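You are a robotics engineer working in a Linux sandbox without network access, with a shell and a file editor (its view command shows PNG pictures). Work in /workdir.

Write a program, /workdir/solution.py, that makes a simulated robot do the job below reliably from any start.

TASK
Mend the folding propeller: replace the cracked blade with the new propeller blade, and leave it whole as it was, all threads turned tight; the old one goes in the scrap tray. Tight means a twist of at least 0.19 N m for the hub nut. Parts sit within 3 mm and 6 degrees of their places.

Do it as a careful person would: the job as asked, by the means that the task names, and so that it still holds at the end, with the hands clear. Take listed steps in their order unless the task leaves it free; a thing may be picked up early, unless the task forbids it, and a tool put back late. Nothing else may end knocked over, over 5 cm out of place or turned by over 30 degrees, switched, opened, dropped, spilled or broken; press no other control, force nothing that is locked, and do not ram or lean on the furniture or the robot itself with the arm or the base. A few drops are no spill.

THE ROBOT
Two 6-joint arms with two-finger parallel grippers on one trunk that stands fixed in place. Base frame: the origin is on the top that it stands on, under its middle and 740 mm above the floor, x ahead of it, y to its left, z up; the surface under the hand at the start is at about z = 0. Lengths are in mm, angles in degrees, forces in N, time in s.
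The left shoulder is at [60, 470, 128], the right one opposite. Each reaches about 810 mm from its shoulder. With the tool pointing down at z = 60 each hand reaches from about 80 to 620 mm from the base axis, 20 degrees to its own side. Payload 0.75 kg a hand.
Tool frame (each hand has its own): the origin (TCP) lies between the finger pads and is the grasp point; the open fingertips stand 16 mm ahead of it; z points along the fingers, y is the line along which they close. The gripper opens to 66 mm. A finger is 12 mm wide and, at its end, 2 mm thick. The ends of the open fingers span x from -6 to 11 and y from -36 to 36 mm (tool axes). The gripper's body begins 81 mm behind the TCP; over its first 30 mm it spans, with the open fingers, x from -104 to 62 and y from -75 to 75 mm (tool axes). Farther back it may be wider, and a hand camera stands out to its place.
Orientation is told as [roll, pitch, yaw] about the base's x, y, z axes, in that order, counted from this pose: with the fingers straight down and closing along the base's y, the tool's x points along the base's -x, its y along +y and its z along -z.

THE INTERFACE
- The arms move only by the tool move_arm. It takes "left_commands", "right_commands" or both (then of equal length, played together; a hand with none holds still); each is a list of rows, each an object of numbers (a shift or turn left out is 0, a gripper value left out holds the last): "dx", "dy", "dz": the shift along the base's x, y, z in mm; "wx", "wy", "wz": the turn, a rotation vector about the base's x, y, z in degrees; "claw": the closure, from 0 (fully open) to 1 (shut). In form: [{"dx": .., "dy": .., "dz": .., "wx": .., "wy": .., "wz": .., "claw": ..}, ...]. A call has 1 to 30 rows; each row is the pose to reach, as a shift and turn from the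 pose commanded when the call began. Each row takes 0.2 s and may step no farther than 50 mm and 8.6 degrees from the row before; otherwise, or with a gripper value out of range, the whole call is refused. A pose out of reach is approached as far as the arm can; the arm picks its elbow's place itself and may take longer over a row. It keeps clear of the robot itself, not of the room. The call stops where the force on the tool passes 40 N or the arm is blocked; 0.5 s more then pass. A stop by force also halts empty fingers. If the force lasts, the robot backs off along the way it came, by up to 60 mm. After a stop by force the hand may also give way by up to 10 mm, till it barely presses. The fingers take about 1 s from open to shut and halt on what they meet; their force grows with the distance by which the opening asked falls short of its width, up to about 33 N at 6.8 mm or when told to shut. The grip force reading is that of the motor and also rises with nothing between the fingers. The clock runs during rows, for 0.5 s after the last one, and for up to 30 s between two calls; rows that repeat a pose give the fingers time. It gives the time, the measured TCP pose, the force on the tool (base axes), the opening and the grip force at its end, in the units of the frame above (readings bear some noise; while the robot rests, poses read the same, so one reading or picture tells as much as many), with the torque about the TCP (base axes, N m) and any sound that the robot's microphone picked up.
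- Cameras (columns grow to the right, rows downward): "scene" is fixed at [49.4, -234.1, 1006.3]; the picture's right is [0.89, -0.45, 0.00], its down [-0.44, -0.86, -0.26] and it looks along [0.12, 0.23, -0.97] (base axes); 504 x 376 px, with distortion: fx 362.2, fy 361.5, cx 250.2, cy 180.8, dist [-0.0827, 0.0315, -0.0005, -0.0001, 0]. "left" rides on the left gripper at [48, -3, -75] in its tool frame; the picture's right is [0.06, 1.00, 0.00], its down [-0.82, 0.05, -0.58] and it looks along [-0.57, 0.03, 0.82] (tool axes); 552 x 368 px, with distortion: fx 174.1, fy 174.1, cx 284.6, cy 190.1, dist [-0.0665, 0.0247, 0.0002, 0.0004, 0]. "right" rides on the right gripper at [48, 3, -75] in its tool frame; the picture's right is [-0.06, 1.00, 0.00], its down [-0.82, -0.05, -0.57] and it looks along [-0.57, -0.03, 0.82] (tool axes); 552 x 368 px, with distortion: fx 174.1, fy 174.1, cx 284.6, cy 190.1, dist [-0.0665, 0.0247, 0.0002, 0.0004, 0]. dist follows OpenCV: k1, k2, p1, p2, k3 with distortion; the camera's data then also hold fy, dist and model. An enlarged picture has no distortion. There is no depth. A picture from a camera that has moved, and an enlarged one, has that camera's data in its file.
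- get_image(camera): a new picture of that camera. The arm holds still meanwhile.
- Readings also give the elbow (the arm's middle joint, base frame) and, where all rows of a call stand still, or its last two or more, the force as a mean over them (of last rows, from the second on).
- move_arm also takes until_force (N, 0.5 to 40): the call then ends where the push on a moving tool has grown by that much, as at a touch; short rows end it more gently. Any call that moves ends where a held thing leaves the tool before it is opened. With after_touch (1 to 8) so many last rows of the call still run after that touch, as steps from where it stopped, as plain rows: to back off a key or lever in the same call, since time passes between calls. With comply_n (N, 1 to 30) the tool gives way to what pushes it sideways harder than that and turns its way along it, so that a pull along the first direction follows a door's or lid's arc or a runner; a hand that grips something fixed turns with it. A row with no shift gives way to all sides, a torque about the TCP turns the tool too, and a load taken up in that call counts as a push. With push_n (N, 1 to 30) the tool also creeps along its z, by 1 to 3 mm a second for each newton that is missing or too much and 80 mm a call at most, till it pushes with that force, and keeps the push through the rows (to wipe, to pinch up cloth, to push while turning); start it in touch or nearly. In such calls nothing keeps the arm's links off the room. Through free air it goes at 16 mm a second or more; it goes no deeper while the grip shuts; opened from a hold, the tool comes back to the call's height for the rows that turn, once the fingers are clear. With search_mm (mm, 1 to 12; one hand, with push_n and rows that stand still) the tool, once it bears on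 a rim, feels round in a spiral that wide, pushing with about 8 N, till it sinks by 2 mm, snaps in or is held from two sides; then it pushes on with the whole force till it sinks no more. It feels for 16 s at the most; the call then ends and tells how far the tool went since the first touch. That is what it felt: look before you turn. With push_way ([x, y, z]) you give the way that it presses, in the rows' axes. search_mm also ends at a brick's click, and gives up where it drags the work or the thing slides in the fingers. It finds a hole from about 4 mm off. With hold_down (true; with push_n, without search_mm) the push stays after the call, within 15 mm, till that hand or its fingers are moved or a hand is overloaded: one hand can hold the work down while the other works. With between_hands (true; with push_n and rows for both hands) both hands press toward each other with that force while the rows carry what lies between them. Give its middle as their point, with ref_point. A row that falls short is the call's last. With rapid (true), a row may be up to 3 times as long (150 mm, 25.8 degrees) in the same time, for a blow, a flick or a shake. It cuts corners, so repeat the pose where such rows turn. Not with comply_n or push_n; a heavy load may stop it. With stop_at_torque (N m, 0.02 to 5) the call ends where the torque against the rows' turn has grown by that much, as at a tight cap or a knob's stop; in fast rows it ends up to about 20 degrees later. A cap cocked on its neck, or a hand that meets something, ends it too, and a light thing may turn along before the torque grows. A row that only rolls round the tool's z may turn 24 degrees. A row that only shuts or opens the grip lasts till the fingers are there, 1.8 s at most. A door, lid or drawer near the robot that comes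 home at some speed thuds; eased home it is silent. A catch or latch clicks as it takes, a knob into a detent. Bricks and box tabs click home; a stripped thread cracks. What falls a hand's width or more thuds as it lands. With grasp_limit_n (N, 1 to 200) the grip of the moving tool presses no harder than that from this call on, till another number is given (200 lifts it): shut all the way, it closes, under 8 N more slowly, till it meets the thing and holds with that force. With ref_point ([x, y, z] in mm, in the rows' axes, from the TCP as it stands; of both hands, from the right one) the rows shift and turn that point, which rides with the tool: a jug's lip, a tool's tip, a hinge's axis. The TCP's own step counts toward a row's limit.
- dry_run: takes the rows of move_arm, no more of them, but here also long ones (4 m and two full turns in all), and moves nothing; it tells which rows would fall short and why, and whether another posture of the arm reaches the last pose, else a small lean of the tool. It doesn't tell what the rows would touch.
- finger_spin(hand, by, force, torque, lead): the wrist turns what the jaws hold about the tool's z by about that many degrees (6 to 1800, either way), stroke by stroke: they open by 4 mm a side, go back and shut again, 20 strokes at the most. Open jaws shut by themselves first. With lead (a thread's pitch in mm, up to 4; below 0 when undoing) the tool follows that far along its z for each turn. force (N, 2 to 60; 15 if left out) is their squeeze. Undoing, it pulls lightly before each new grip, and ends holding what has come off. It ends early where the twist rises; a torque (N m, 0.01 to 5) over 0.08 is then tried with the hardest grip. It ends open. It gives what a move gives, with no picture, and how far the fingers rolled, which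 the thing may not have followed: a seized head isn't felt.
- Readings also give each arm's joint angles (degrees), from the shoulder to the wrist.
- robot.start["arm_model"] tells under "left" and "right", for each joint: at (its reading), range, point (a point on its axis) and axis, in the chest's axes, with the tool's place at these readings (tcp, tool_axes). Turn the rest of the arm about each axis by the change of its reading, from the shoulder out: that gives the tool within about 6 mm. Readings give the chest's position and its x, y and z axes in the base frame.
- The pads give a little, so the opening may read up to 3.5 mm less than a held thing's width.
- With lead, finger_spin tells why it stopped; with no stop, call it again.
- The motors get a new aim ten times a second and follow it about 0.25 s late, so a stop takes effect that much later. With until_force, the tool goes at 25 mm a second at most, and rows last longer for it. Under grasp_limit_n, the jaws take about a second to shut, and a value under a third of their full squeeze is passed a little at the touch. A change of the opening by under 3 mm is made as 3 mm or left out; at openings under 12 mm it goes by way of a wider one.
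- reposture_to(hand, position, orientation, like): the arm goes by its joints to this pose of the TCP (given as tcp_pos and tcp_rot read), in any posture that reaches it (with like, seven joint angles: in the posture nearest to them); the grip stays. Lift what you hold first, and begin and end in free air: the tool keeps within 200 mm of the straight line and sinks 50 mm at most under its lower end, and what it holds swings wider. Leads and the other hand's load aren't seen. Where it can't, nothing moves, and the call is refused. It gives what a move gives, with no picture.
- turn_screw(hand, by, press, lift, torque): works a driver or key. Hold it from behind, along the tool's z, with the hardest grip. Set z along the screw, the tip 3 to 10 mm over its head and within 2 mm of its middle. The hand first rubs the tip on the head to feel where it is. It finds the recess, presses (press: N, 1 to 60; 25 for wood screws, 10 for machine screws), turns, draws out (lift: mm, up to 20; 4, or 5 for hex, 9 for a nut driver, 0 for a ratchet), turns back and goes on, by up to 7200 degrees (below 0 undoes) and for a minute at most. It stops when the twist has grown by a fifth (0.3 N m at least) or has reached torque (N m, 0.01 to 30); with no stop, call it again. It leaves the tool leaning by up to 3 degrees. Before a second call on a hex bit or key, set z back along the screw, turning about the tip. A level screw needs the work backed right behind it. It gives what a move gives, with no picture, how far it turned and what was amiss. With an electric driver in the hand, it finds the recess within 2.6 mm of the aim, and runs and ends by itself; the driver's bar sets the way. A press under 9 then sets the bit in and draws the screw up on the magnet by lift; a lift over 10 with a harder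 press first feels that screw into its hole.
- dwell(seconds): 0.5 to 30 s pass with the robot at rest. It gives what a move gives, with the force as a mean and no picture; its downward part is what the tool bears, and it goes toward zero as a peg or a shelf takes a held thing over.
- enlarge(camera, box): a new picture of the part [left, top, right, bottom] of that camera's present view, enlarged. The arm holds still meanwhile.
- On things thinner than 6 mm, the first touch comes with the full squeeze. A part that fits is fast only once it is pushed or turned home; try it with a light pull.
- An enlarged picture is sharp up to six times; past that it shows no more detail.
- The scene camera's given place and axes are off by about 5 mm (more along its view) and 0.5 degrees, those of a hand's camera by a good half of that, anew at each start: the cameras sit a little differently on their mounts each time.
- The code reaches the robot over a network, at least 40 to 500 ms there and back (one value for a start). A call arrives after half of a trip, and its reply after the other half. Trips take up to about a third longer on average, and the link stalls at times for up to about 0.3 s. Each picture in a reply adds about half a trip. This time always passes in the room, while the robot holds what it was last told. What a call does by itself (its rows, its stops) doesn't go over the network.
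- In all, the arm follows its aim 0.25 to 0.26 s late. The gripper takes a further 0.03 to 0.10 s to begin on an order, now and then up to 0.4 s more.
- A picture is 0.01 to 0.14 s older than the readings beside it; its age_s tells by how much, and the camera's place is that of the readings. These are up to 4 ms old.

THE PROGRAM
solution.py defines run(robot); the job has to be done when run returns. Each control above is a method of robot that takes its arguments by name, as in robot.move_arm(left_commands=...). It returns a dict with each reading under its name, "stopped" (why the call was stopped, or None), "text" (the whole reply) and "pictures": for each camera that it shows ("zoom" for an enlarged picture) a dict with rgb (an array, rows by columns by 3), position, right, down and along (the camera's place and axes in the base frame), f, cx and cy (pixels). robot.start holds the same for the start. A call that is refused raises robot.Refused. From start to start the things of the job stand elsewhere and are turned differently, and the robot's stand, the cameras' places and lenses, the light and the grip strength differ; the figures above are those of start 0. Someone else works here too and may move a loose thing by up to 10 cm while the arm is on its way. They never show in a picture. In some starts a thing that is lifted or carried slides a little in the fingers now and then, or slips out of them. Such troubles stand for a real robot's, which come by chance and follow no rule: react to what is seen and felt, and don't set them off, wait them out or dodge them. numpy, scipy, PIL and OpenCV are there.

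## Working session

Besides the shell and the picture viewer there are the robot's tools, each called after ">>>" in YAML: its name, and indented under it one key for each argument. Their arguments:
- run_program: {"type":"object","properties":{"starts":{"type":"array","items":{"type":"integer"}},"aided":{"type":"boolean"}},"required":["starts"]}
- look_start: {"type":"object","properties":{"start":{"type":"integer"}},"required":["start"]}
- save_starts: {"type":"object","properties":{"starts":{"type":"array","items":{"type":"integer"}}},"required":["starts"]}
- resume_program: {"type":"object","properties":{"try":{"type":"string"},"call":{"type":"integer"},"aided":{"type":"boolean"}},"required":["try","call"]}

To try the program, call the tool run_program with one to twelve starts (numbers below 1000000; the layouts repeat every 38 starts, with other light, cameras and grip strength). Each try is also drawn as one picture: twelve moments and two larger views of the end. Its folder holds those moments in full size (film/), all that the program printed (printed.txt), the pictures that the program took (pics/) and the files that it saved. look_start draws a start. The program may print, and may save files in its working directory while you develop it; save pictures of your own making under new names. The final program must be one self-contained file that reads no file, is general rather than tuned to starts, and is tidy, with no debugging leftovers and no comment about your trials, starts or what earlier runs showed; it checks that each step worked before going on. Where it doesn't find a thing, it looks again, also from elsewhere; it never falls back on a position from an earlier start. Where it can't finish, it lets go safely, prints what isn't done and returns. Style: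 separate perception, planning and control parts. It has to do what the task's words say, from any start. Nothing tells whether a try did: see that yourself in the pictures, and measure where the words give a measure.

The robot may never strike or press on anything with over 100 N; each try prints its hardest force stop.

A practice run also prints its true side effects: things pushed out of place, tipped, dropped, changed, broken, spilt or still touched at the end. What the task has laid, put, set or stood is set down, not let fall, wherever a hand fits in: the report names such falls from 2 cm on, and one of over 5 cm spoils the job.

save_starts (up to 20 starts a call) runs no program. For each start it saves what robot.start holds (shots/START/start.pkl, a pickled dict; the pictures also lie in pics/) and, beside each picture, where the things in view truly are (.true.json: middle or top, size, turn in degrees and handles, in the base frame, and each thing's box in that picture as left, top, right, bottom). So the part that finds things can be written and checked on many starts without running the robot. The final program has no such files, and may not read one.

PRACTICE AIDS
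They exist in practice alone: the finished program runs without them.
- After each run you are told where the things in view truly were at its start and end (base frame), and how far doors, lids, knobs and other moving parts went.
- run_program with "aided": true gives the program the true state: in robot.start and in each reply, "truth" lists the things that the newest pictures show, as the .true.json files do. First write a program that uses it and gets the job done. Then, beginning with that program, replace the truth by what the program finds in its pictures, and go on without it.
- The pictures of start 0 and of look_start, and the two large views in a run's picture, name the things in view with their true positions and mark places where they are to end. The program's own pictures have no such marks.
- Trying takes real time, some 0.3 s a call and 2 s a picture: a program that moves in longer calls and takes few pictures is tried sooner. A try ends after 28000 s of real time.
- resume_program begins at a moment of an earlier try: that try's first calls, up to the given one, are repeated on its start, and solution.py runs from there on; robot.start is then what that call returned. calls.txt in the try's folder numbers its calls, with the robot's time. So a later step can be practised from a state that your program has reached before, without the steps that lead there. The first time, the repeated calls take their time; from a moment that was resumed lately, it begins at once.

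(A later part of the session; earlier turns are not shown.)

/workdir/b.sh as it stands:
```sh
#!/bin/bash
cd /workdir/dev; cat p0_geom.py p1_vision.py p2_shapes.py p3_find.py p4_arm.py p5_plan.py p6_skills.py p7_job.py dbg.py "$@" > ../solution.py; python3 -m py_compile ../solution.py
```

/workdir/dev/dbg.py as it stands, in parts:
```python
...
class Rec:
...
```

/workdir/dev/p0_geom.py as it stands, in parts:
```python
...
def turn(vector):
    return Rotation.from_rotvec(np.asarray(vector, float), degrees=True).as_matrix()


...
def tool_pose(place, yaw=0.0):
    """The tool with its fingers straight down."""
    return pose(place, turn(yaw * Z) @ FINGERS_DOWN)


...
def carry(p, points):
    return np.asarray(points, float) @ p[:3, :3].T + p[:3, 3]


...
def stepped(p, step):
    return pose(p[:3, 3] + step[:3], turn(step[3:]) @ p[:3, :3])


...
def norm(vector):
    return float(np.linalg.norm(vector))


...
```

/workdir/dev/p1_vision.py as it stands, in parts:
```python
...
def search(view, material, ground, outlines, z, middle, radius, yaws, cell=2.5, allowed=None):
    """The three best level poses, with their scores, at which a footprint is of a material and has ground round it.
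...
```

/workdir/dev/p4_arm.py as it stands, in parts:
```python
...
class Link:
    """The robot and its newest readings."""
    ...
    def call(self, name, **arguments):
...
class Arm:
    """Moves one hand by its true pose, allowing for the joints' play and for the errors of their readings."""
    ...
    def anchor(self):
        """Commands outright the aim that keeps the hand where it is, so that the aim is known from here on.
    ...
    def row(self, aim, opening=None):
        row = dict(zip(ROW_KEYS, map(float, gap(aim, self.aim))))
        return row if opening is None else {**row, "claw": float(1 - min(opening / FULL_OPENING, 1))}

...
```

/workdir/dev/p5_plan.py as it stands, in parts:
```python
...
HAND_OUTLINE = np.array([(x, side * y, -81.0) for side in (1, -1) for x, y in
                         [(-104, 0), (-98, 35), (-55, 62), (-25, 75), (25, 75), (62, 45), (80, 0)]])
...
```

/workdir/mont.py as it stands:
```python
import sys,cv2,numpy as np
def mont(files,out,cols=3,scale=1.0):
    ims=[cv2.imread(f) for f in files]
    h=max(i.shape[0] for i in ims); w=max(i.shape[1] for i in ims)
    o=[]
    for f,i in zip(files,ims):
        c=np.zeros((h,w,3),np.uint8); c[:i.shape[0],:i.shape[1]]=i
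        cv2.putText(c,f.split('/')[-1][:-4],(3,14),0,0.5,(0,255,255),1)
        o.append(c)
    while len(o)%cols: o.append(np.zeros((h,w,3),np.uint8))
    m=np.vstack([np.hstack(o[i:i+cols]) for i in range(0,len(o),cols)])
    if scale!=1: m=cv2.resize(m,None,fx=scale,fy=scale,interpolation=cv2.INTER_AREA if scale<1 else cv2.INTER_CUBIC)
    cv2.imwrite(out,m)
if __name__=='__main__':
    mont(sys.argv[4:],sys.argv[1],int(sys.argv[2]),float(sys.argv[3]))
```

```bash
cd /workdir/dev; python3 mont.py /tmp/m.png 3 1 ../runs/032_start46/v020_mount.png ../runs/032_start46/v014_mount.png ../runs/032_start46/v038_load.png ../runs/032_start46/v111_bearing.png ../runs/032_start46/v100_load.png ../runs/032_start46/v053_seat.png; cd ..; grep -h " mount " runs/03[02]*/log.txt | cut -c1-100; sed -n 60,72p runs/032_start46/log.txt | cut -c1-200
```

```text
#14 mount [ 1.73  1.05 -3.06  0.07 -0.72  0.15] 0.99 315
#20 mount [ 2.29  0.38 -2.   -0.15 -0.59  0.16] 0.99 318
#14 mount [-1.43  3.41 -1.63  0.36 -0.25 -0.28] 1.00 317
#20 mount [-5.05 -1.74  5.39 -0.13  0.1  -0.03] 1.00 324
#14 mount [-3.28 -1.52 -1.56 -0.07 -0.18 -0.02] 1.00 324
#20 mount [-1.46 -0.29  5.18  0.07 -0.56  0.18] 1.00 323
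#14 mount [-0.58 -0.79 -1.42 -0.14 -0.46  0.22] 1.00 323
#20 mount [ 4.3  -1.99 -2.61  0.18 -0.55 -0.  ] 0.98 311
#14 mount [ 1.16 -1.91  2.2  -0.11 -0.27 -0.25] 1.00 322
#20 mount [-2.6  -0.36  5.34  0.09 -0.31  0.1 ] 1.00 323
#14 mount [-4.01 -4.98  1.44  0.22 -0.46  0.17] 0.99 317
#20 mount [-1.55 -2.48  6.5   0.17 -0.32 -0.16] 0.98 319
#14 mount [-4.67 -3.64  2.88  0.14 -0.1   0.18] 1.00 322
#20 mount [ 5.92 -0.19 -4.14 -0.04 -0.65 -0.04] 1.00 312
#14 mount [-1.4   0.28  5.23 -0.13 -0.39 -0.26] 1.00 323
#20 mount [ 4.35  0.02 -3.18  0.11 -0.54  0.01] 0.99 314
#14 mount [ 6.65 -2.5  -5.61 -0.19 -0.43 -0.26] 0.88 272
#20 mount [-1.96  1.34 -1.05  0.08 -0.23  0.21] 0.97 313
#14 mount [ 1.49 -0.17 -2.7  -0.03 -0.35 -0.07] 1.00 319
#20 mount [-0.09  2.76  1.58  0.23 -0.41 -0.18] 0.96 307
#14 mount [-4.28  1.66 -1.64 -0.11 -0.17 -0.  ] 0.92 296
#20 mount [ 0.52  1.21 -0.46  0.1  -0.47 -0.03] 0.91 292
#14 mount [-2.28 -2.99  0.3  -0.25  0.    0.13] 0.99 319
#20 mount [-0.79 -0.81 -6.1  -0.04 -0.11  0.23] 0.92 292
#14 mount [-3.13 -1.43 -1.73 -0.06 -0.15 -0.02] 1.00 324
#20 mount [-1.31 -0.48  5.21  0.08 -0.53  0.2 ] 1.00 323
#14 mount [-2.44  5.88 -0.22  0.05 -0.24 -0.23] 1.00 315
#20 mount [-4.69  1.96  1.8  -0.04 -0.13 -0.21] 1.00 324
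#14 mount [ 0.23  1.85  1.41 -0.3  -0.24  0.12] 0.96 310
#20 mount [-6.35 -0.17  2.88  0.15 -0.09  0.19] 0.89 287
#14 mount [-0.4   0.11 -0.42  0.03 -0.19 -0.22] 0.96 311
#20 mount [-2.19 -1.72 -1.62  0.33 -0.44 -0.1 ] 0.95 306
#14 mount [ 2.2   2.24 -4.38  0.13 -0.37 -0.49] 0.99 314
#20 mount [ 3.22 -0.63 -2.31  0.   -0.27  0.08] 1.00 317
#14 mount [-0.77  0.21 -0.19 -0.13 -0.21  0.08] 1.00 324
#20 mount [-1.93  1.05  3.57  0.09 -0.33  0.16] 1.00 323
#14 mount [-2.87 -0.06  1.89 -0.07 -0.43 -0.03] 1.00 324
#20 mount [ 0.22 -0.64 -4.45  0.11 -0.28  0.09] 0.98 313
#14 mount [ 2.11 -0.33 -1.96  0.05 -0.29  0.01] 0.71 228
#20 mount [-1.07 -1.77 -1.18  0.24 -0.22 -0.76] 0.57 184
#14 mount [-2.95  2.51  2.04 -0.11 -0.26  0.02] 1.00 322
#20 mount [ 3.95 -2.34 -5.95  0.06 -0.55  0.06] 0.99 310
#14 mount [-0.07  2.67  1.66 -0.05 -0.45 -0.15] 0.99 317
#20 mount [-0.22 -1.37 -0.86  0.   -0.42 -0.29] 0.89 289
#14 mount [-3.95  0.08 -0.3  -0.14 -0.02 -0.08] 0.99 322
#20 mount [ 2.08  2.86  0.73  0.17 -0.25 -0.08] 1.00 318
#92 bearing [-0.2  -0.01 -0.12 -0.02 -0.01  0.09] 0.68 768 [0.04 0.08 0.09 0.11 0.05 0.04]
#92 seat hub nut (np.float64(69.1),) [-0.09  0.22 69.28 -0.32  0.01 -0.  ] 0.40 145
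#94 shut on hub nut left [118.45  -8.54  90.53   0.42  -0.18 -90.01] F [1.8, 3.7, -0.1] T [-0.32, -0.04, -0.04] w 24.00 g 32.40 t 162.60
#95 lifted left [116.48  -8.35 115.27   0.18   0.03 -90.01] F [0.4, -1.1, -7.2] T [-0.27, -0.15, 0.04] w 24.00 g 33.30 t 165.30
#97    unsure [-1.45 -2.17  1.34 -0.87 -0.82 -0.01] 0.38 0.70
#97 load hub nut [ 0.56 -2.34 21.94  0.36  0.05  0.16] [-0.92 -2.34  0.71 -0.06 -0.13 -0.  ] 0.38 105 [0.27 0.09 0.37 0.29 0.28 0.39]
#97    truth hub nut [113.0, 0.0, 102.0] 170.00 1
#97 bearing [ 0.13  0.33  0.28  0.01 -0.02  0.23] 0.84 778 [0.04 0.11 0.12 0.15 0.06 0.05]
#97 parking hub nut [165.   220.     0.     0.     0.   -90.16] [282.46 212.38] 14.83
#100 load hub nut [ 1.34 -2.15 20.95  0.06  0.8   0.16] [ 0.79  0.19 -0.99 -0.3   0.76  0.01] 0.79 218 [0.25 0.08 0.29 0.3  0.42 0.17]
#100    truth hub nut [280.0, 218.0, 31.0] 170.00 0
#102 down left [283.93 209.35  24.54   0.2   -1.42 -89.99] F [-1.2, 1.9, 22.3] T [0.34, 0.4, 0.05] w 24.30 g 33.10 t 176.90
#105 ===== take the clamp bar off 180.80
python3.13: can't open file '/workdir/dev/mont.py': [Errno 2] No such file or directory
```

View /tmp/m.png

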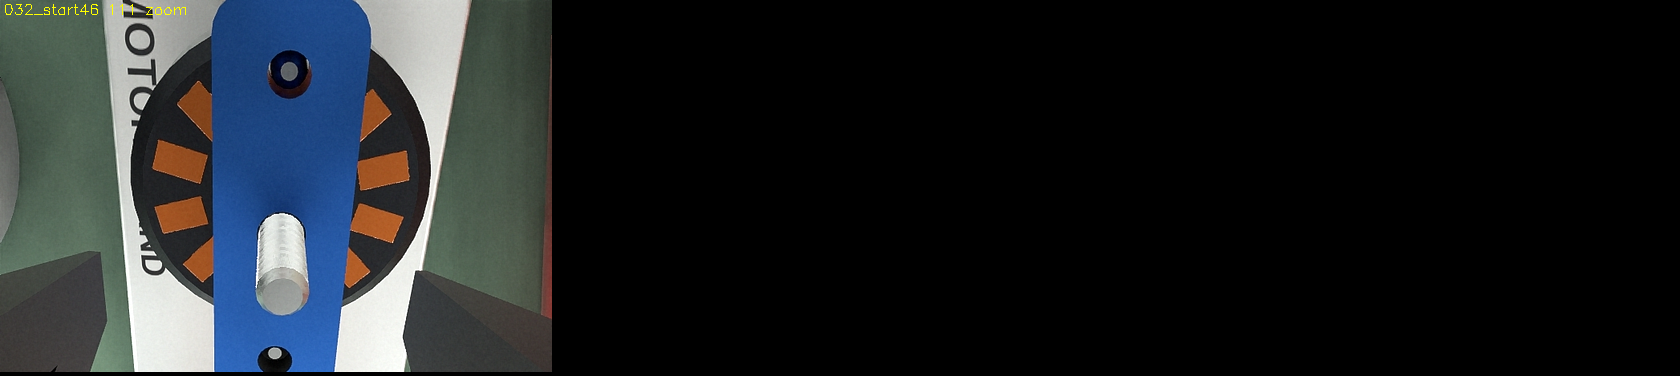

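```bash
cd /workdir; ls *.py; python3 mont.py /tmp/m.png 3 1 runs/032_start46/v020_mount.png runs/032_start46/v014_mount.png runs/032_start46/v020_bearing.png runs/032_start46/v038_load.png runs/032_start50/v020_mount.png runs/032_start46/v011_scene.png 2>&1 || ls runs/032_start46 | head -20
```

```text
mont.py
solution.py
summ.py
[ WARN:0@0.056] global loadsave.cpp:275 findDecoder imread_('runs/032_start46/v011_scene.png'): can't open/read file: check file path/integrity
Traceback (most recent call last):
  File "/workdir/mont.py", line 15, in <module>
    mont(sys.argv[4:],sys.argv[1],int(sys.argv[2]),float(sys.argv[3]))
    ~~~~^^^^^^^^^^^^^^^^^^^^^^^^^^^^^^^^^^^^^^^^^^^^^^^^^^^^^^^^^^^^^^
  File "/workdir/mont.py", line 4, in mont
    h=max(i.shape[0] for i in ims); w=max(i.shape[1] for i in ims)
  File "/workdir/mont.py", line 4, in <genexpr>
    h=max(i.shape[0] for i in ims); w=max(i.shape[1] for i in ims)
          ^^^^^^^
AttributeError: 'NoneType' object has no attribute 'shape'
calls.txt
film
film.png
log.txt
pics
printed.txt
rec.pkl
room.png
solution.py
v010_scene.pkl
v010_scene.png
v014_bearing.pkl
v014_bearing.png
v014_mount.pkl
v014_mount.png
v015_wing0.pkl
v015_wing0.png
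v016_wing1.pkl
v016_wing1.png
v020_bearing.pkl
```

View /tmp/m.png

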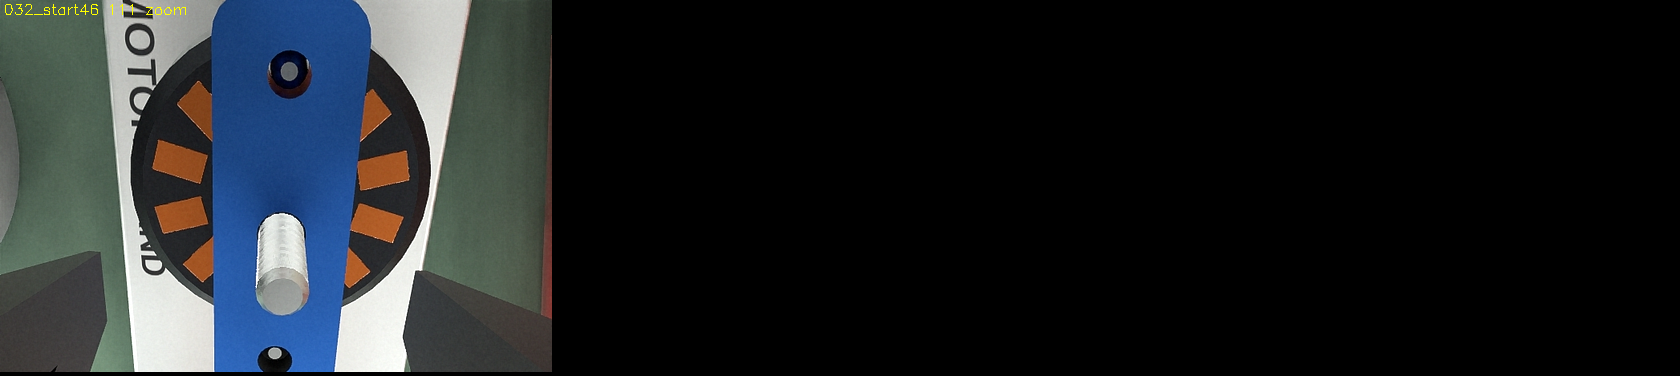

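```bash
cd /workdir; python3 mont.py /tmp/m.png 3 1 runs/032_start46/v020_mount.png runs/032_start46/v014_mount.png runs/032_start46/v020_bearing.png runs/032_start46/v038_load.png runs/032_start50/v020_mount.png runs/032_start46/v010_scene.png
```

```text
(no output)
```

View /tmp/m.png

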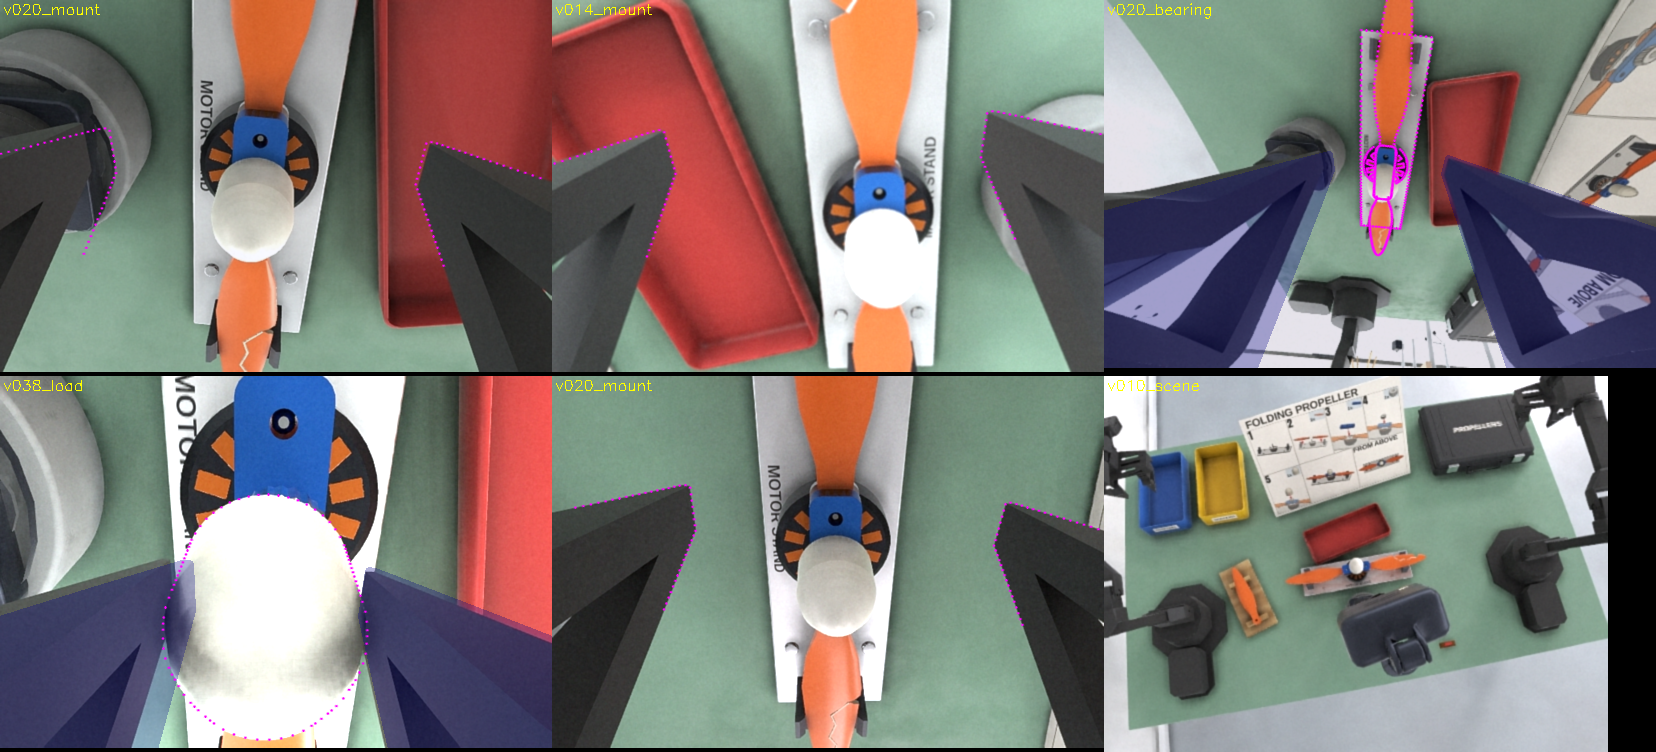

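```bash
cd /workdir/dev; cat > x.py <<'E'
import re
def run(robot):
    robot=Rec(robot)
    link=Link(robot); a=Arm(link,'left'); a.anchor()
    first=True
    for z in (22,135):
     for b in (0,50,-40):
      for lean in (0,20):
       out=[]
       for yaw in (-180,-135,-90,-45,0,45):
        d=turn(b*Z)@X; ax=np.cross(d,Z)*-1
        rs=np.arange(170,29,-5.)
        P=[stepped(tool_pose(r*d+z*Z,yaw),np.r_[0,0,0,lean*ax]) for r in rs]
        r=link.call('dry_run',left_commands=[a.row(p) for p in P])
        if first: print(r['text'][:900]); first=False
        m=re.search(r"row (\d+)[^;\n]*?robot's body",r['text'])
        k=int(m[1])-1 if m else None
        out.append((yaw,None) if k is None else (yaw,int(rs[k]),int(np.linalg.norm(carry(P[k],HAND_OUTLINE)[:,:2],axis=1).min())))
       print(z,b,lean,out)
E
cd ..; ./b.sh x.py
```

```text
(no output)
```

>>> run_program:
  starts: [50]
  aided: true

```text
start 50: the program ran to its end; ended at 25 s after 73 calls; force stops 0; side effects: none; picture: runs/033_start50/film.png
truly, at the start (base frame, mm): propeller blade middle [305.0, 370.0, 28.0], turned -11.0 degrees; propeller blade middle [215.0, 153.0, 49.0], turned 90.0 degrees; clamp bar middle [215.0, 50.0, 57.0], turned -90.0 degrees; spinner middle [215.0, 50.0, 85.0], turned -90.0 degrees; cracked blade middle [215.0, -53.0, 49.0], turned -90.0 degrees; scrap tray top [178.0, -285.0, 4.0], turned -94.0 degrees; leaflet middle [468.0, 54.0, 133.0], turned -82.0 degrees; blade rest middle [303.0, 370.0, 12.0], turned -101.0 degrees; parts bin middle [550.0, 390.0, 30.0], turned -90.0 degrees; scrap tray middle [178.0, -285.0, 14.0], turned -94.0 degrees; field case middle [570.0, -380.0, 38.0], turned -90.0 degrees; copper link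 middle [-20.0, -150.0, 8.0], turned -90.0 degrees; parts bin middle [550.0, 560.0, 30.0], turned -90.0 degrees
truly, at the end (base frame, mm): propeller blade middle [305.0, 370.0, 28.0], turned -11.0 degrees; propeller blade middle [215.0, 153.0, 49.0], turned 90.0 degrees; clamp bar middle [215.0, 50.0, 57.0], turned -90.0 degrees; spinner middle [215.0, 50.0, 85.0], turned -90.0 degrees; cracked blade middle [215.0, -53.0, 49.0], turned -90.0 degrees; scrap tray top [178.0, -285.0, 4.0], turned -94.0 degrees; leaflet middle [468.0, 54.0, 133.0], turned -82.0 degrees; blade rest middle [303.0, 370.0, 12.0], turned -101.0 degrees; parts bin middle [550.0, 390.0, 30.0], turned -90.0 degrees; scrap tray middle [178.0, -285.0, 14.0], turned -94.0 degrees; field case middle [570.0, -380.0, 38.0], turned -90.0 degrees; copper link middle [-20.0, -150.0, 8.0], turned -90.0 degrees; parts bin middle [550.0, 560.0, 30.0], turned -90.0 degrees
left hand would fall short: row 12, 13, 14, 15, 16, 17, 18, 19, 20, 21, 22, 23, 24, 25, 26, 27, 28, 29 (row 12: the arm would meet the robot's body; short by 5.0 mm and 0.0 degrees; no clear posture reaches the last pose from here)
22 0 0 [(-180, 115, 11), (-135, 90, 8), (-90, 100, 35), (-45, 90, 18), (0, 75, 5), (45, 90, 18)]
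22 0 20 [(-180, 65, 5), (-135, 80, 30), (-90, 90, 53), (-45, 80, 38), (0, 45, 2), (45, 80, 38)]
22 50 0 [(-180, 95, 12), (-135, 120, 18), (-90, 85, 12), (-45, 100, 29), (0, 95, 27), (45, 80, 6)]
22 50 20 [(-180, 80, 29), (-135, 70, 9), (-90, 75, 28), (-45, 90, 49), (0, 85, 46), (45, 50, 7)]
22 -40 0 [(-180, 85, 12), (-135, 100, 29), (-90, 95, 27), (-45, 80, 6), (0, 85, 10), (45, 100, 29)]
22 -40 20 [(-180, None), (-135, None), (-90, None), (-45, None), (0, None), (45, None)]
135 0 0 [(-180, 80, 24), (-135, 30, 52), (-90, 50, 35), (-45, 35, 42), (0, 35, 45), (45, 30, 47)]
135 0 20 [(-180, None), (-135, None), (-90, 45, 25), (-45, 30, 17), (0, None), (45, 30, 17)]
135 50 0 [(-180, 50, 32), (-135, 90, 16), (-90, 50, 34), (-45, 60, 24), (0, 35, 43), (45, 30, 50)]
135 50 20 [(-180, None), (-135, 35, 35), (-90, 30, 22), (-45, 45, 18), (0, None), (45, None)]
135 -40 0 [(-180, None), (-135, None), (-90, None), (-45, None), (0, None), (45, None)]
135 -40 20 [(-180, None), (-135, None), (-90, None), (-45, None), (0, None), (45, None)]
```

```bash
cd /workdir; F='truth \(spin\|crack\|leaf\|parts\|field\|scrap\|copper\|hub\|clamp\|blade\)\|  fit \[\|bearing'; for s in 35 45; do echo == $s; grep -v "$F" runs/032_start$s/log.txt | awk '/fit the new blade/{f=1} /keep the good/{f=0} f' | cut -c1-180; done
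```

```text
== 35
#159 ===== fit the new blade 235.30
#162 find new blade [0.74, 0.72, 0.71, 0.69, 0.5, 0.47]
#162    truth propeller blade [277.0, 416.0, 28.0] 8.00 0
#162    truth propeller blade [215.0, 203.0, 49.0] 90.00 0
#165 find new blade [0.53, 0.52, 0.46, 0.46, 0.38, 0.31]
#165    truth propeller blade [277.0, 416.0, 28.0] 8.00 0
#165    truth propeller blade [215.0, 203.0, 49.0] 90.00 0
#165 grip new blade left [20.5  0.  17.5  0.   0.   0. ] [191.81 407.59  16.37  -0.13  -1.18   9.15] 19.83
#168 find new blade [0.86, 0.83, 0.73, 0.72, 0.44, 0.39]
#168    truth propeller blade [277.0, 416.0, 28.0] 8.00 0
#168    truth propeller blade [215.0, 203.0, 49.0] 90.00 0
#172 close new blade [188.65 411.    18.82  -0.59   0.11   8.72] [-0.41  1.37  1.4  -0.83  0.   -0.04] 0.95 352 [0.04 0.04 0.28 0.37 0.17 0.05]
#176 shut on new blade left [210.48 414.22  36.13  -0.94  -0.46   8.31] F [6.1, -4.5, -0.4] T [0.21, 0.29, -0.05] w 17.80 g 33.30 t 271.90
#179    unsure [-0.11 -0.71 -0.71  0.21 -0.09 -1.02] 0.65 0.65
#179 load new blade [22.09 -0.7  16.44 -0.27  0.56 -0.56] [-0.11 -0.7  -0.69  0.09  0.   -0.13] 0.63 184 [0.03 0.02 0.14 0.22 0.27 0.28]
#182    unsure [-0.07 -0.09  0.25  0.08 -0.33 -0.06] 0.57 0.97
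#182 load new blade [22.04 -0.79 16.68 -0.27  0.54 -0.56] [-0.05 -0.08  0.25  0.   -0.02 -0.01] 0.57 168 [0.06 0.04 0.21 0.27 0.29 0.3 ]
#185    unsure [-0.14 -0.03  0.05  0.39 -1.01 -0.01] 0.55 1.05
#185 load new blade [21.99 -0.78 16.73 -0.23  0.52 -0.58] [-0.05  0.01  0.04  0.03 -0.03 -0.01] 0.54 160 [0.06 0.04 0.22 0.27 0.29 0.3 ]
#188    unsure [ 0.03 -0.04 -0.14  0.2  -0.61  0.  ] 0.51 1.08
#188 load new blade [22.06 -0.81 16.6  -0.17  0.49 -0.58] [ 0.07 -0.03 -0.13  0.06 -0.03 -0.01] 0.51 151 [0.06 0.03 0.22 0.26 0.29 0.3 ]
#192    unsure [-0.06  0.03 -0.04 -0.14 -0.67 -0.15] 0.53 1.13
#192 load new blade [22.05 -0.79 16.58 -0.21  0.47 -0.6 ] [-0.01  0.02 -0.02 -0.04 -0.02 -0.01] 0.52 154 [0.07 0.03 0.22 0.26 0.29 0.3 ]
#192 line up [-0.12  0.18  0.15  0.22  0.42 -0.03]
#195    unsure [ 0.09 -0.01 -0.16  0.1  -0.1   0.04] 0.51 2.21
#195 load new blade [21.88 -0.77 16.71 -0.24  0.33 -0.59] [-0.17  0.01  0.13 -0.03 -0.13  0.01] 0.45 132 [0.09 0.04 0.24 0.28 0.3  0.3 ]
#195 slid left [214.23  66.44  68.42  -0.29  -0.71 -90.15] F [-0.1, -2.7, 5.0] T [0.36, 0.1, -0.03] w 17.80 g 32.80 t 288.70
#195    miss [-0.42  0.18  8.56  0.38 -0.05  0.38]
#196 pressed left [213.93  66.67  62.54  -0.38  -0.71 -90.24] F [-1.2, 1.0, 12.9] T [0.41, 0.06, -0.12] w 17.80 g 33.40 t 291.00
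#196    miss [-0.13 -0.05 -0.57  0.37 -0.15  0.46]
#201 seat new blade (45.0,) [ 0.23 -0.38 50.61  0.14 -0.18 -0.43] 0.49 170
#201 TROUBLE the new blade is not on its seat 294.60
#201    truth propeller blade [215.0, -3.0, 49.0] -90.00 0
#201    truth propeller blade [215.0, 203.0, 49.0] 90.00 0
#210 seat new blade (np.float64(45.0), np.float64(51.0), np.float64(57.0)) [ 0.2  -0.29 46.5   0.27 -0.04 -0.69] 0.50 170
#210 on stand [ 0.24 -0.33  1.17  3.26 -0.28 -1.19]
#210 grip new blade left [20.5  0.  17.5  0.   0.   0. ] [213.01  88.29  46.5    0.     0.   -89.19] 0.00
#223 shut on new blade left [213.28  67.62  63.87  -0.13   0.17 -89.07] F [0.2, -1.5, -0.7] T [0.14, -0.03, -0.02] w 17.10 g 32.90 t 316.60
#224 lifted left [213.05  68.32  85.76  -0.33   0.37 -89.1 ] F [-1.1, 0.4, -8.9] T [-0.32, -0.04, -0.02] w 17.10 g 33.60 t 319.00
#226    unsure [ 0.23  0.14  1.18 -0.37 -0.42 -0.03] 0.53 1.07
#226 load new blade [20.87  0.11 18.63 -0.21 -0.18  0.13] [ 0.25  0.11  1.2  -0.08 -0.02  0.  ] 0.53 156 [0.06 0.03 0.22 0.26 0.29 0.3 ]
#229    unsure [-0.15 -0.04  0.1   0.42 -1.34 -0.12] 0.62 0.97
#229 load new blade [20.81  0.12 18.74 -0.19 -0.22  0.13] [-0.05  0.01  0.11  0.02 -0.04  0.  ] 0.61 179 [0.05 0.03 0.22 0.27 0.29 0.3 ]
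#232    unsure [-0.17 -0.07 -0.03  0.4  -1.88 -0.07] 0.57 1.06
#232 load new blade [20.77  0.11 18.77 -0.17 -0.28  0.13] [-0.04 -0.02  0.03  0.02 -0.06 -0.  ] 0.57 169 [0.06 0.03 0.22 0.27 0.29 0.3 ]
#235    unsure [ 0.06  0.04 -0.18 -0.26 -0.46  0.22] 0.54 1.04
#235 load new blade [20.87  0.12 18.59 -0.24 -0.31  0.13] [ 0.09  0.02 -0.18 -0.07 -0.03  0.  ] 0.53 157 [0.06 0.03 0.22 0.26 0.29 0.3 ]
#242    unsure [-0.01  0.02  0.03 -0.24  0.03 -0.04] 0.52 1.15
#242 load new blade [20.86  0.13 18.62 -0.31 -0.31  0.13] [-0.01  0.01  0.03 -0.07  0.   -0.  ] 0.52 152 [0.07 0.03 0.23 0.26 0.29 0.3 ]
#242 line up [-1.42  0.38 -0.15  0.37 -1.19 -0.08]
#248    unsure [-0.07 -0.06 -0.09  0.42 -0.98 -0.11] 0.53 1.12
#248 load new blade [20.83  0.11 18.59 -0.22 -0.35  0.12] [-0.02 -0.03 -0.03  0.09 -0.04 -0.  ] 0.53 155 [0.07 0.03 0.23 0.26 0.29 0.3 ]
#248 line up [ 1.25  0.4  -0.04 -0.1   1.05 -0.01]
#256    unsure [ 0.    0.05 -0.11 -0.34 -0.21 -0.03] 0.53 1.10
#256 load new blade [20.84  0.13 18.5  -0.31 -0.36  0.12] [ 0.01  0.03 -0.09 -0.09 -0.01 -0.  ] 0.53 156 [0.06 0.03 0.22 0.26 0.29 0.3 ]
#256 line up [-0.13 -0.43  0.67 -0.27 -0.28 -0.57]
#259    unsure [-0.5  -0.08 -0.04  0.5  -4.93  0.05] 0.49 1.28
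#259 load new blade [20.7   0.11 18.63 -0.25 -0.49  0.13] [-0.14 -0.03  0.13  0.06 -0.13  0.01] 0.46 136 [0.09 0.04 0.24 0.28 0.3  0.3 ]
#259 slid left [212.86  67.68  70.65  -0.11   0.5  -89.33] F [1.2, 0.1, 4.1] T [0.24, 0.16, 0.07] w 17.10 g 32.90 t 342.20
#259    miss [ 0.32 -0.24  7.8  -0.01  0.14  0.27]
#260 pressed left [213.25  67.8   63.3   -0.32   0.42 -88.91] F [0.1, 0.7, 10.5] T [0.29, 0.07, -0.04] w 17.10 g 33.20 t 344.50
#260    miss [ 0.15 -0.33  0.17  0.08 -0.07 -0.15]
#265 seat new blade (45.0,) [-0.13  0.14 49.47 -0.1  -0.1  -0.5 ] 0.51 178
== 45
#190 ===== fit the new blade 312.00
#193 find new blade [0.76, 0.75, 0.75, 0.74, 0.49, 0.49]
#193    truth propeller blade [181.0, 297.0, 28.0] 26.00 0
#193    truth propeller blade [215.0, 103.0, 49.0] 90.00 0
#196 find new blade [0.93, 0.93, 0.93, 0.92, 0.51, 0.48]
#196    truth propeller blade [181.0, 297.0, 28.0] 26.00 0
#196    truth propeller blade [215.0, 103.0, 49.0] 90.00 0
#196 grip new blade left [20.5  0.  17.5  0.   0.   0. ] [107.85 258.88  23.59  -0.26  -1.8   26.98] 20.53
#199 find new blade [0.9, 0.9, 0.89, 0.86, 0.53, 0.45]
#199    truth propeller blade [181.0, 297.0, 28.0] 26.00 0
#199    truth propeller blade [215.0, 103.0, 49.0] 90.00 0
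#203 close new blade [106.72 257.76  26.72   0.06   0.81  26.33] [ 0.41  0.39 -0.83  0.05 -0.08 -0.15] 0.98 362 [0.03 0.03 0.22 0.3  0.19 0.05]
#211 shut on new blade left [125.01 265.35  44.72  -1.12   1.25  26.33] F [-0.6, -2.8, -0.1] T [-0.07, -0.11, -0.02] w 16.40 g 32.80 t 357.20
#214 load new blade [19.09 -0.25 19.29 -1.15 -0.57 -0.96] [-0.27 -0.25  0.89  0.03 -0.13 -0.97] 0.96 280 [0.03 0.03 0.12 0.29 0.08 0.05]
#217    unsure [-0.39 -0.03  1.    0.06 -2.02 -0.45] 0.63 0.90
#217 load new blade [18.82 -0.27 20.35 -1.14 -0.72 -0.95] [-0.27 -0.03  1.07  0.   -0.15  0.01] 0.69 202 [0.06 0.03 0.19 0.26 0.26 0.15]
#220    unsure [ 0.07  0.01 -0.08 -0.14 -0.21 -0.11] 0.60 0.50
#220 load new blade [18.9  -0.27 20.26 -1.18 -0.75 -1.02] [ 0.08  0.   -0.09 -0.04 -0.03 -0.07] 0.61 178 [0.06 0.03 0.19 0.26 0.25 0.13]
#223    unsure [-0.05 -0.02 -0.06  0.28 -0.83 -0.13] 0.56 0.68
#223 load new blade [18.92 -0.26 20.19 -1.14 -0.81 -0.96] [ 0.02  0.   -0.07  0.04 -0.06  0.05] 0.55 162 [0.07 0.04 0.2  0.27 0.28 0.2 ]
#232    unsure [ 0.02 -0.04 -0.06  0.38 -0.33 -0.13] 0.54 0.88
#232 load new blade [18.95 -0.28 20.14 -1.03 -0.83 -0.98] [ 0.04 -0.01 -0.05  0.11 -0.02 -0.01] 0.54 157 [0.07 0.03 0.2  0.26 0.28 0.18]
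#232 line up [ 1.83 -1.65  2.31 -0.76 -0.71  0.26]
#240    unsure [ 0.01  0.07  0.03 -0.15  0.31  0.06] 0.56 0.98
#240 load new blade [18.95 -0.22 20.16 -1.07 -0.81 -1.  ] [-0.    0.06  0.01 -0.04  0.03 -0.02] 0.55 161 [0.06 0.03 0.19 0.26 0.28 0.18]
#240 line up [ 0.52 -0.93  0.4  -0.57 -0.23  0.07]
#248    unsure [-0.1   0.01  0.09 -0.01 -0.4  -0.08] 0.54 1.09
#248 load new blade [18.88 -0.21 20.26 -1.06 -0.82 -0.99] [-0.07  0.01  0.1   0.01 -0.02  0.01] 0.54 159 [0.07 0.03 0.2  0.26 0.28 0.2 ]
#248 line up [ 1.09  0.43  1.57 -0.03 -0.32 -0.06]
#256    unsure [-0.15 -0.01  0.05 -0.03 -1.08 -0.37] 0.59 1.01
#256 load new blade [18.79 -0.22 20.34 -1.09 -0.85 -1.05] [-0.08 -0.01  0.09 -0.03 -0.02 -0.06] 0.59 173 [0.07 0.03 0.2  0.26 0.27 0.15]
#256 line up [-1.47  0.86 -2.01  0.06  0.45 -0.32]
#259 load new blade [18.24 -0.32 18.54 -1.06 -8.26 -1.08] [-0.56 -0.1  -1.8  -0.11 -7.41 -0.04] 0.54 158 [0.09 0.09 0.3  0.74 0.85 0.96]
#259 slid left [213.01 -48.68  64.16  -1.18   1.15 -90.22] F [2.8, -11.3, 5.2] T [0.18, 0.17, 0.01] w 16.30 g 33.10 t 403.10
#259    miss [ 0.17  0.27 14.    7.08  0.02 -0.1 ]
#260 pressed left [213.07 -50.54  63.74  -1.08   8.3  -90.3 ] F [-5.1, 24.5, 7.6] T [-0.31, 0.12, -0.09] w 16.40 g 32.40 t 406.60
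#260    miss [ 0.04  0.01 -3.03 -0.06  0.15 -0.01]
#261 pressed left [213.07 -50.75  63.71  -0.96   7.9  -90.37] F [3.0, -11.7, 25.1] T [0.66, 0.13, 0.03] w 16.40 g 32.60 t 408.60
#261    miss [-0.03  0.33 -2.85  0.33  0.27  0.08]
#261 TROUBLE the new blade does not go down to its seat 408.60
#261    truth propeller blade [215.0, -103.0, 49.0] -90.00 0
#261    truth propeller blade [215.0, 103.0, 49.0] 90.00 0
#264 parking new blade [-105.    -40.      0.      0.      0.    -88.92] [107.79 -45.49] 11.09
#267 load new blade [18.03 -0.15 21.76 -1.2  -7.95 -0.81] [-0.21  0.17  3.21 -0.13  0.31  0.26] 0.76 224 [0.04 0.04 0.13 0.36 0.23 0.09]
#269 down left [109.24 -65.85  19.44  -1.6    8.12 -88.99] F [0.3, -4.6, -1.0] T [0.32, 0.01, 0.02] w 16.40 g 33.00 t 422.60
#272 grip new blade left [20.5  0.  17.5  0.   0.   0. ] [108.12 -44.94   0.46  -0.28   0.19 -87.97] 0.86
#275 find new blade [0.73, 0.72, 0.54, 0.54, 0.38, 0.37]
#275    truth propeller blade [113.0, -116.0, 4.0] -89.00 0
#275    truth propeller blade [215.0, 103.0, 49.0] 90.00 0
#279 close new blade [109.07 -44.58   1.14   0.75   0.11 -88.25] [ 0.23 -0.43 -1.05 -0.14 -0.25 -0.2 ] 0.81 300 [0.04 0.06 0.19 0.23 0.4  0.06]
#287 shut on new blade left [110.29 -64.25  17.66   0.94   0.27 -88.21] F [0.8, -15.9, -0.2] T [0.24, 0.04, 0.01] w 16.50 g 33.10 t 445.40
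#290    unsure [-0.6   0.07  1.1   1.22 -3.27 -0.43] 0.57 0.78
#290 load new blade [19.32  0.19 17.68  0.42 -0.47  0.48] [-0.3   0.19  1.08  0.23 -0.31  0.44] 0.60 176 [0.05 0.03 0.13 0.25 0.26 0.15]
#293    unsure [-0.17 -0.04  0.78  0.34 -0.67  0.05] 0.66 0.65
#293 load new blade [19.18  0.17 18.49  0.5  -0.53  0.46] [-0.14 -0.01  0.81  0.07 -0.07 -0.02] 0.66 193 [0.05 0.03 0.19 0.27 0.28 0.22]
#296    unsure [-0.05 -0.01  0.04  0.11 -0.53  0.02] 0.63 0.67
#296 load new blade [19.16  0.17 18.52  0.53 -0.62  0.5 ] [-0.02 -0.01  0.03  0.04 -0.09  0.04] 0.63 185 [0.06 0.03 0.19 0.27 0.27 0.19]
#299    unsure [ 0.04  0.   -0.07 -0.15 -0.23  0.01] 0.56 0.54
#299 load new blade [19.21  0.16 18.43  0.5  -0.68  0.5 ] [ 0.05 -0.01 -0.09 -0.03 -0.06  0.  ] 0.57 169 [0.07 0.03 0.19 0.27 0.26 0.16]
#305    unsure [ 0.05 -0.01 -0.12  0.18 -0.09 -0.03] 0.55 0.54
#305 load new blade [19.26  0.16 18.3   0.53 -0.73  0.49] [ 0.05  0.   -0.13  0.04 -0.05 -0.01] 0.56 165 [0.07 0.04 0.19 0.27 0.26 0.16]
#305 line up [-0.15  0.06 -0.48 -0.14 -0.09  0.1 ]
#308 load new blade [18.52 -0.11 18.04  1.69 -7.45  1.06] [-0.74 -0.28 -0.26  1.24 -6.71  0.65] 0.52 154 [0.11 0.06 0.25 0.64 0.99 0.74]
#308 slid left [212.72 -49.09  66.33   0.81   1.05 -88.36] F [2.8, -8.1, 4.5] T [0.31, 0.17, 0.01] w 16.50 g 32.90 t 465.50
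#308    miss [ 0.23  0.43 11.37  6.4  -0.81  0.49]
#309 pressed left [212.47 -51.01  62.09   1.92   7.06 -87.79] F [-5.7, 25.8, 0.5] T [-0.41, 0.1, -0.03] w 16.50 g 32.80 t 468.80
#309    miss [ 0.38  0.6  -1.47  0.35  0.1   0.01]
#310 pressed left [212.47 -51.01  61.99   1.92   7.06 -87.79] F [-0.3, -5.3, 18.1] T [0.55, 0.26, 0.14] w 16.50 g 32.80 t 470.50
#310    miss [ 0.38  0.6  -1.37  0.35  0.1   0.01]
#315 seat new blade (45.0,) [-0.25 -0.39 44.63 -0.73 -0.38 -0.02] 0.79 280
```

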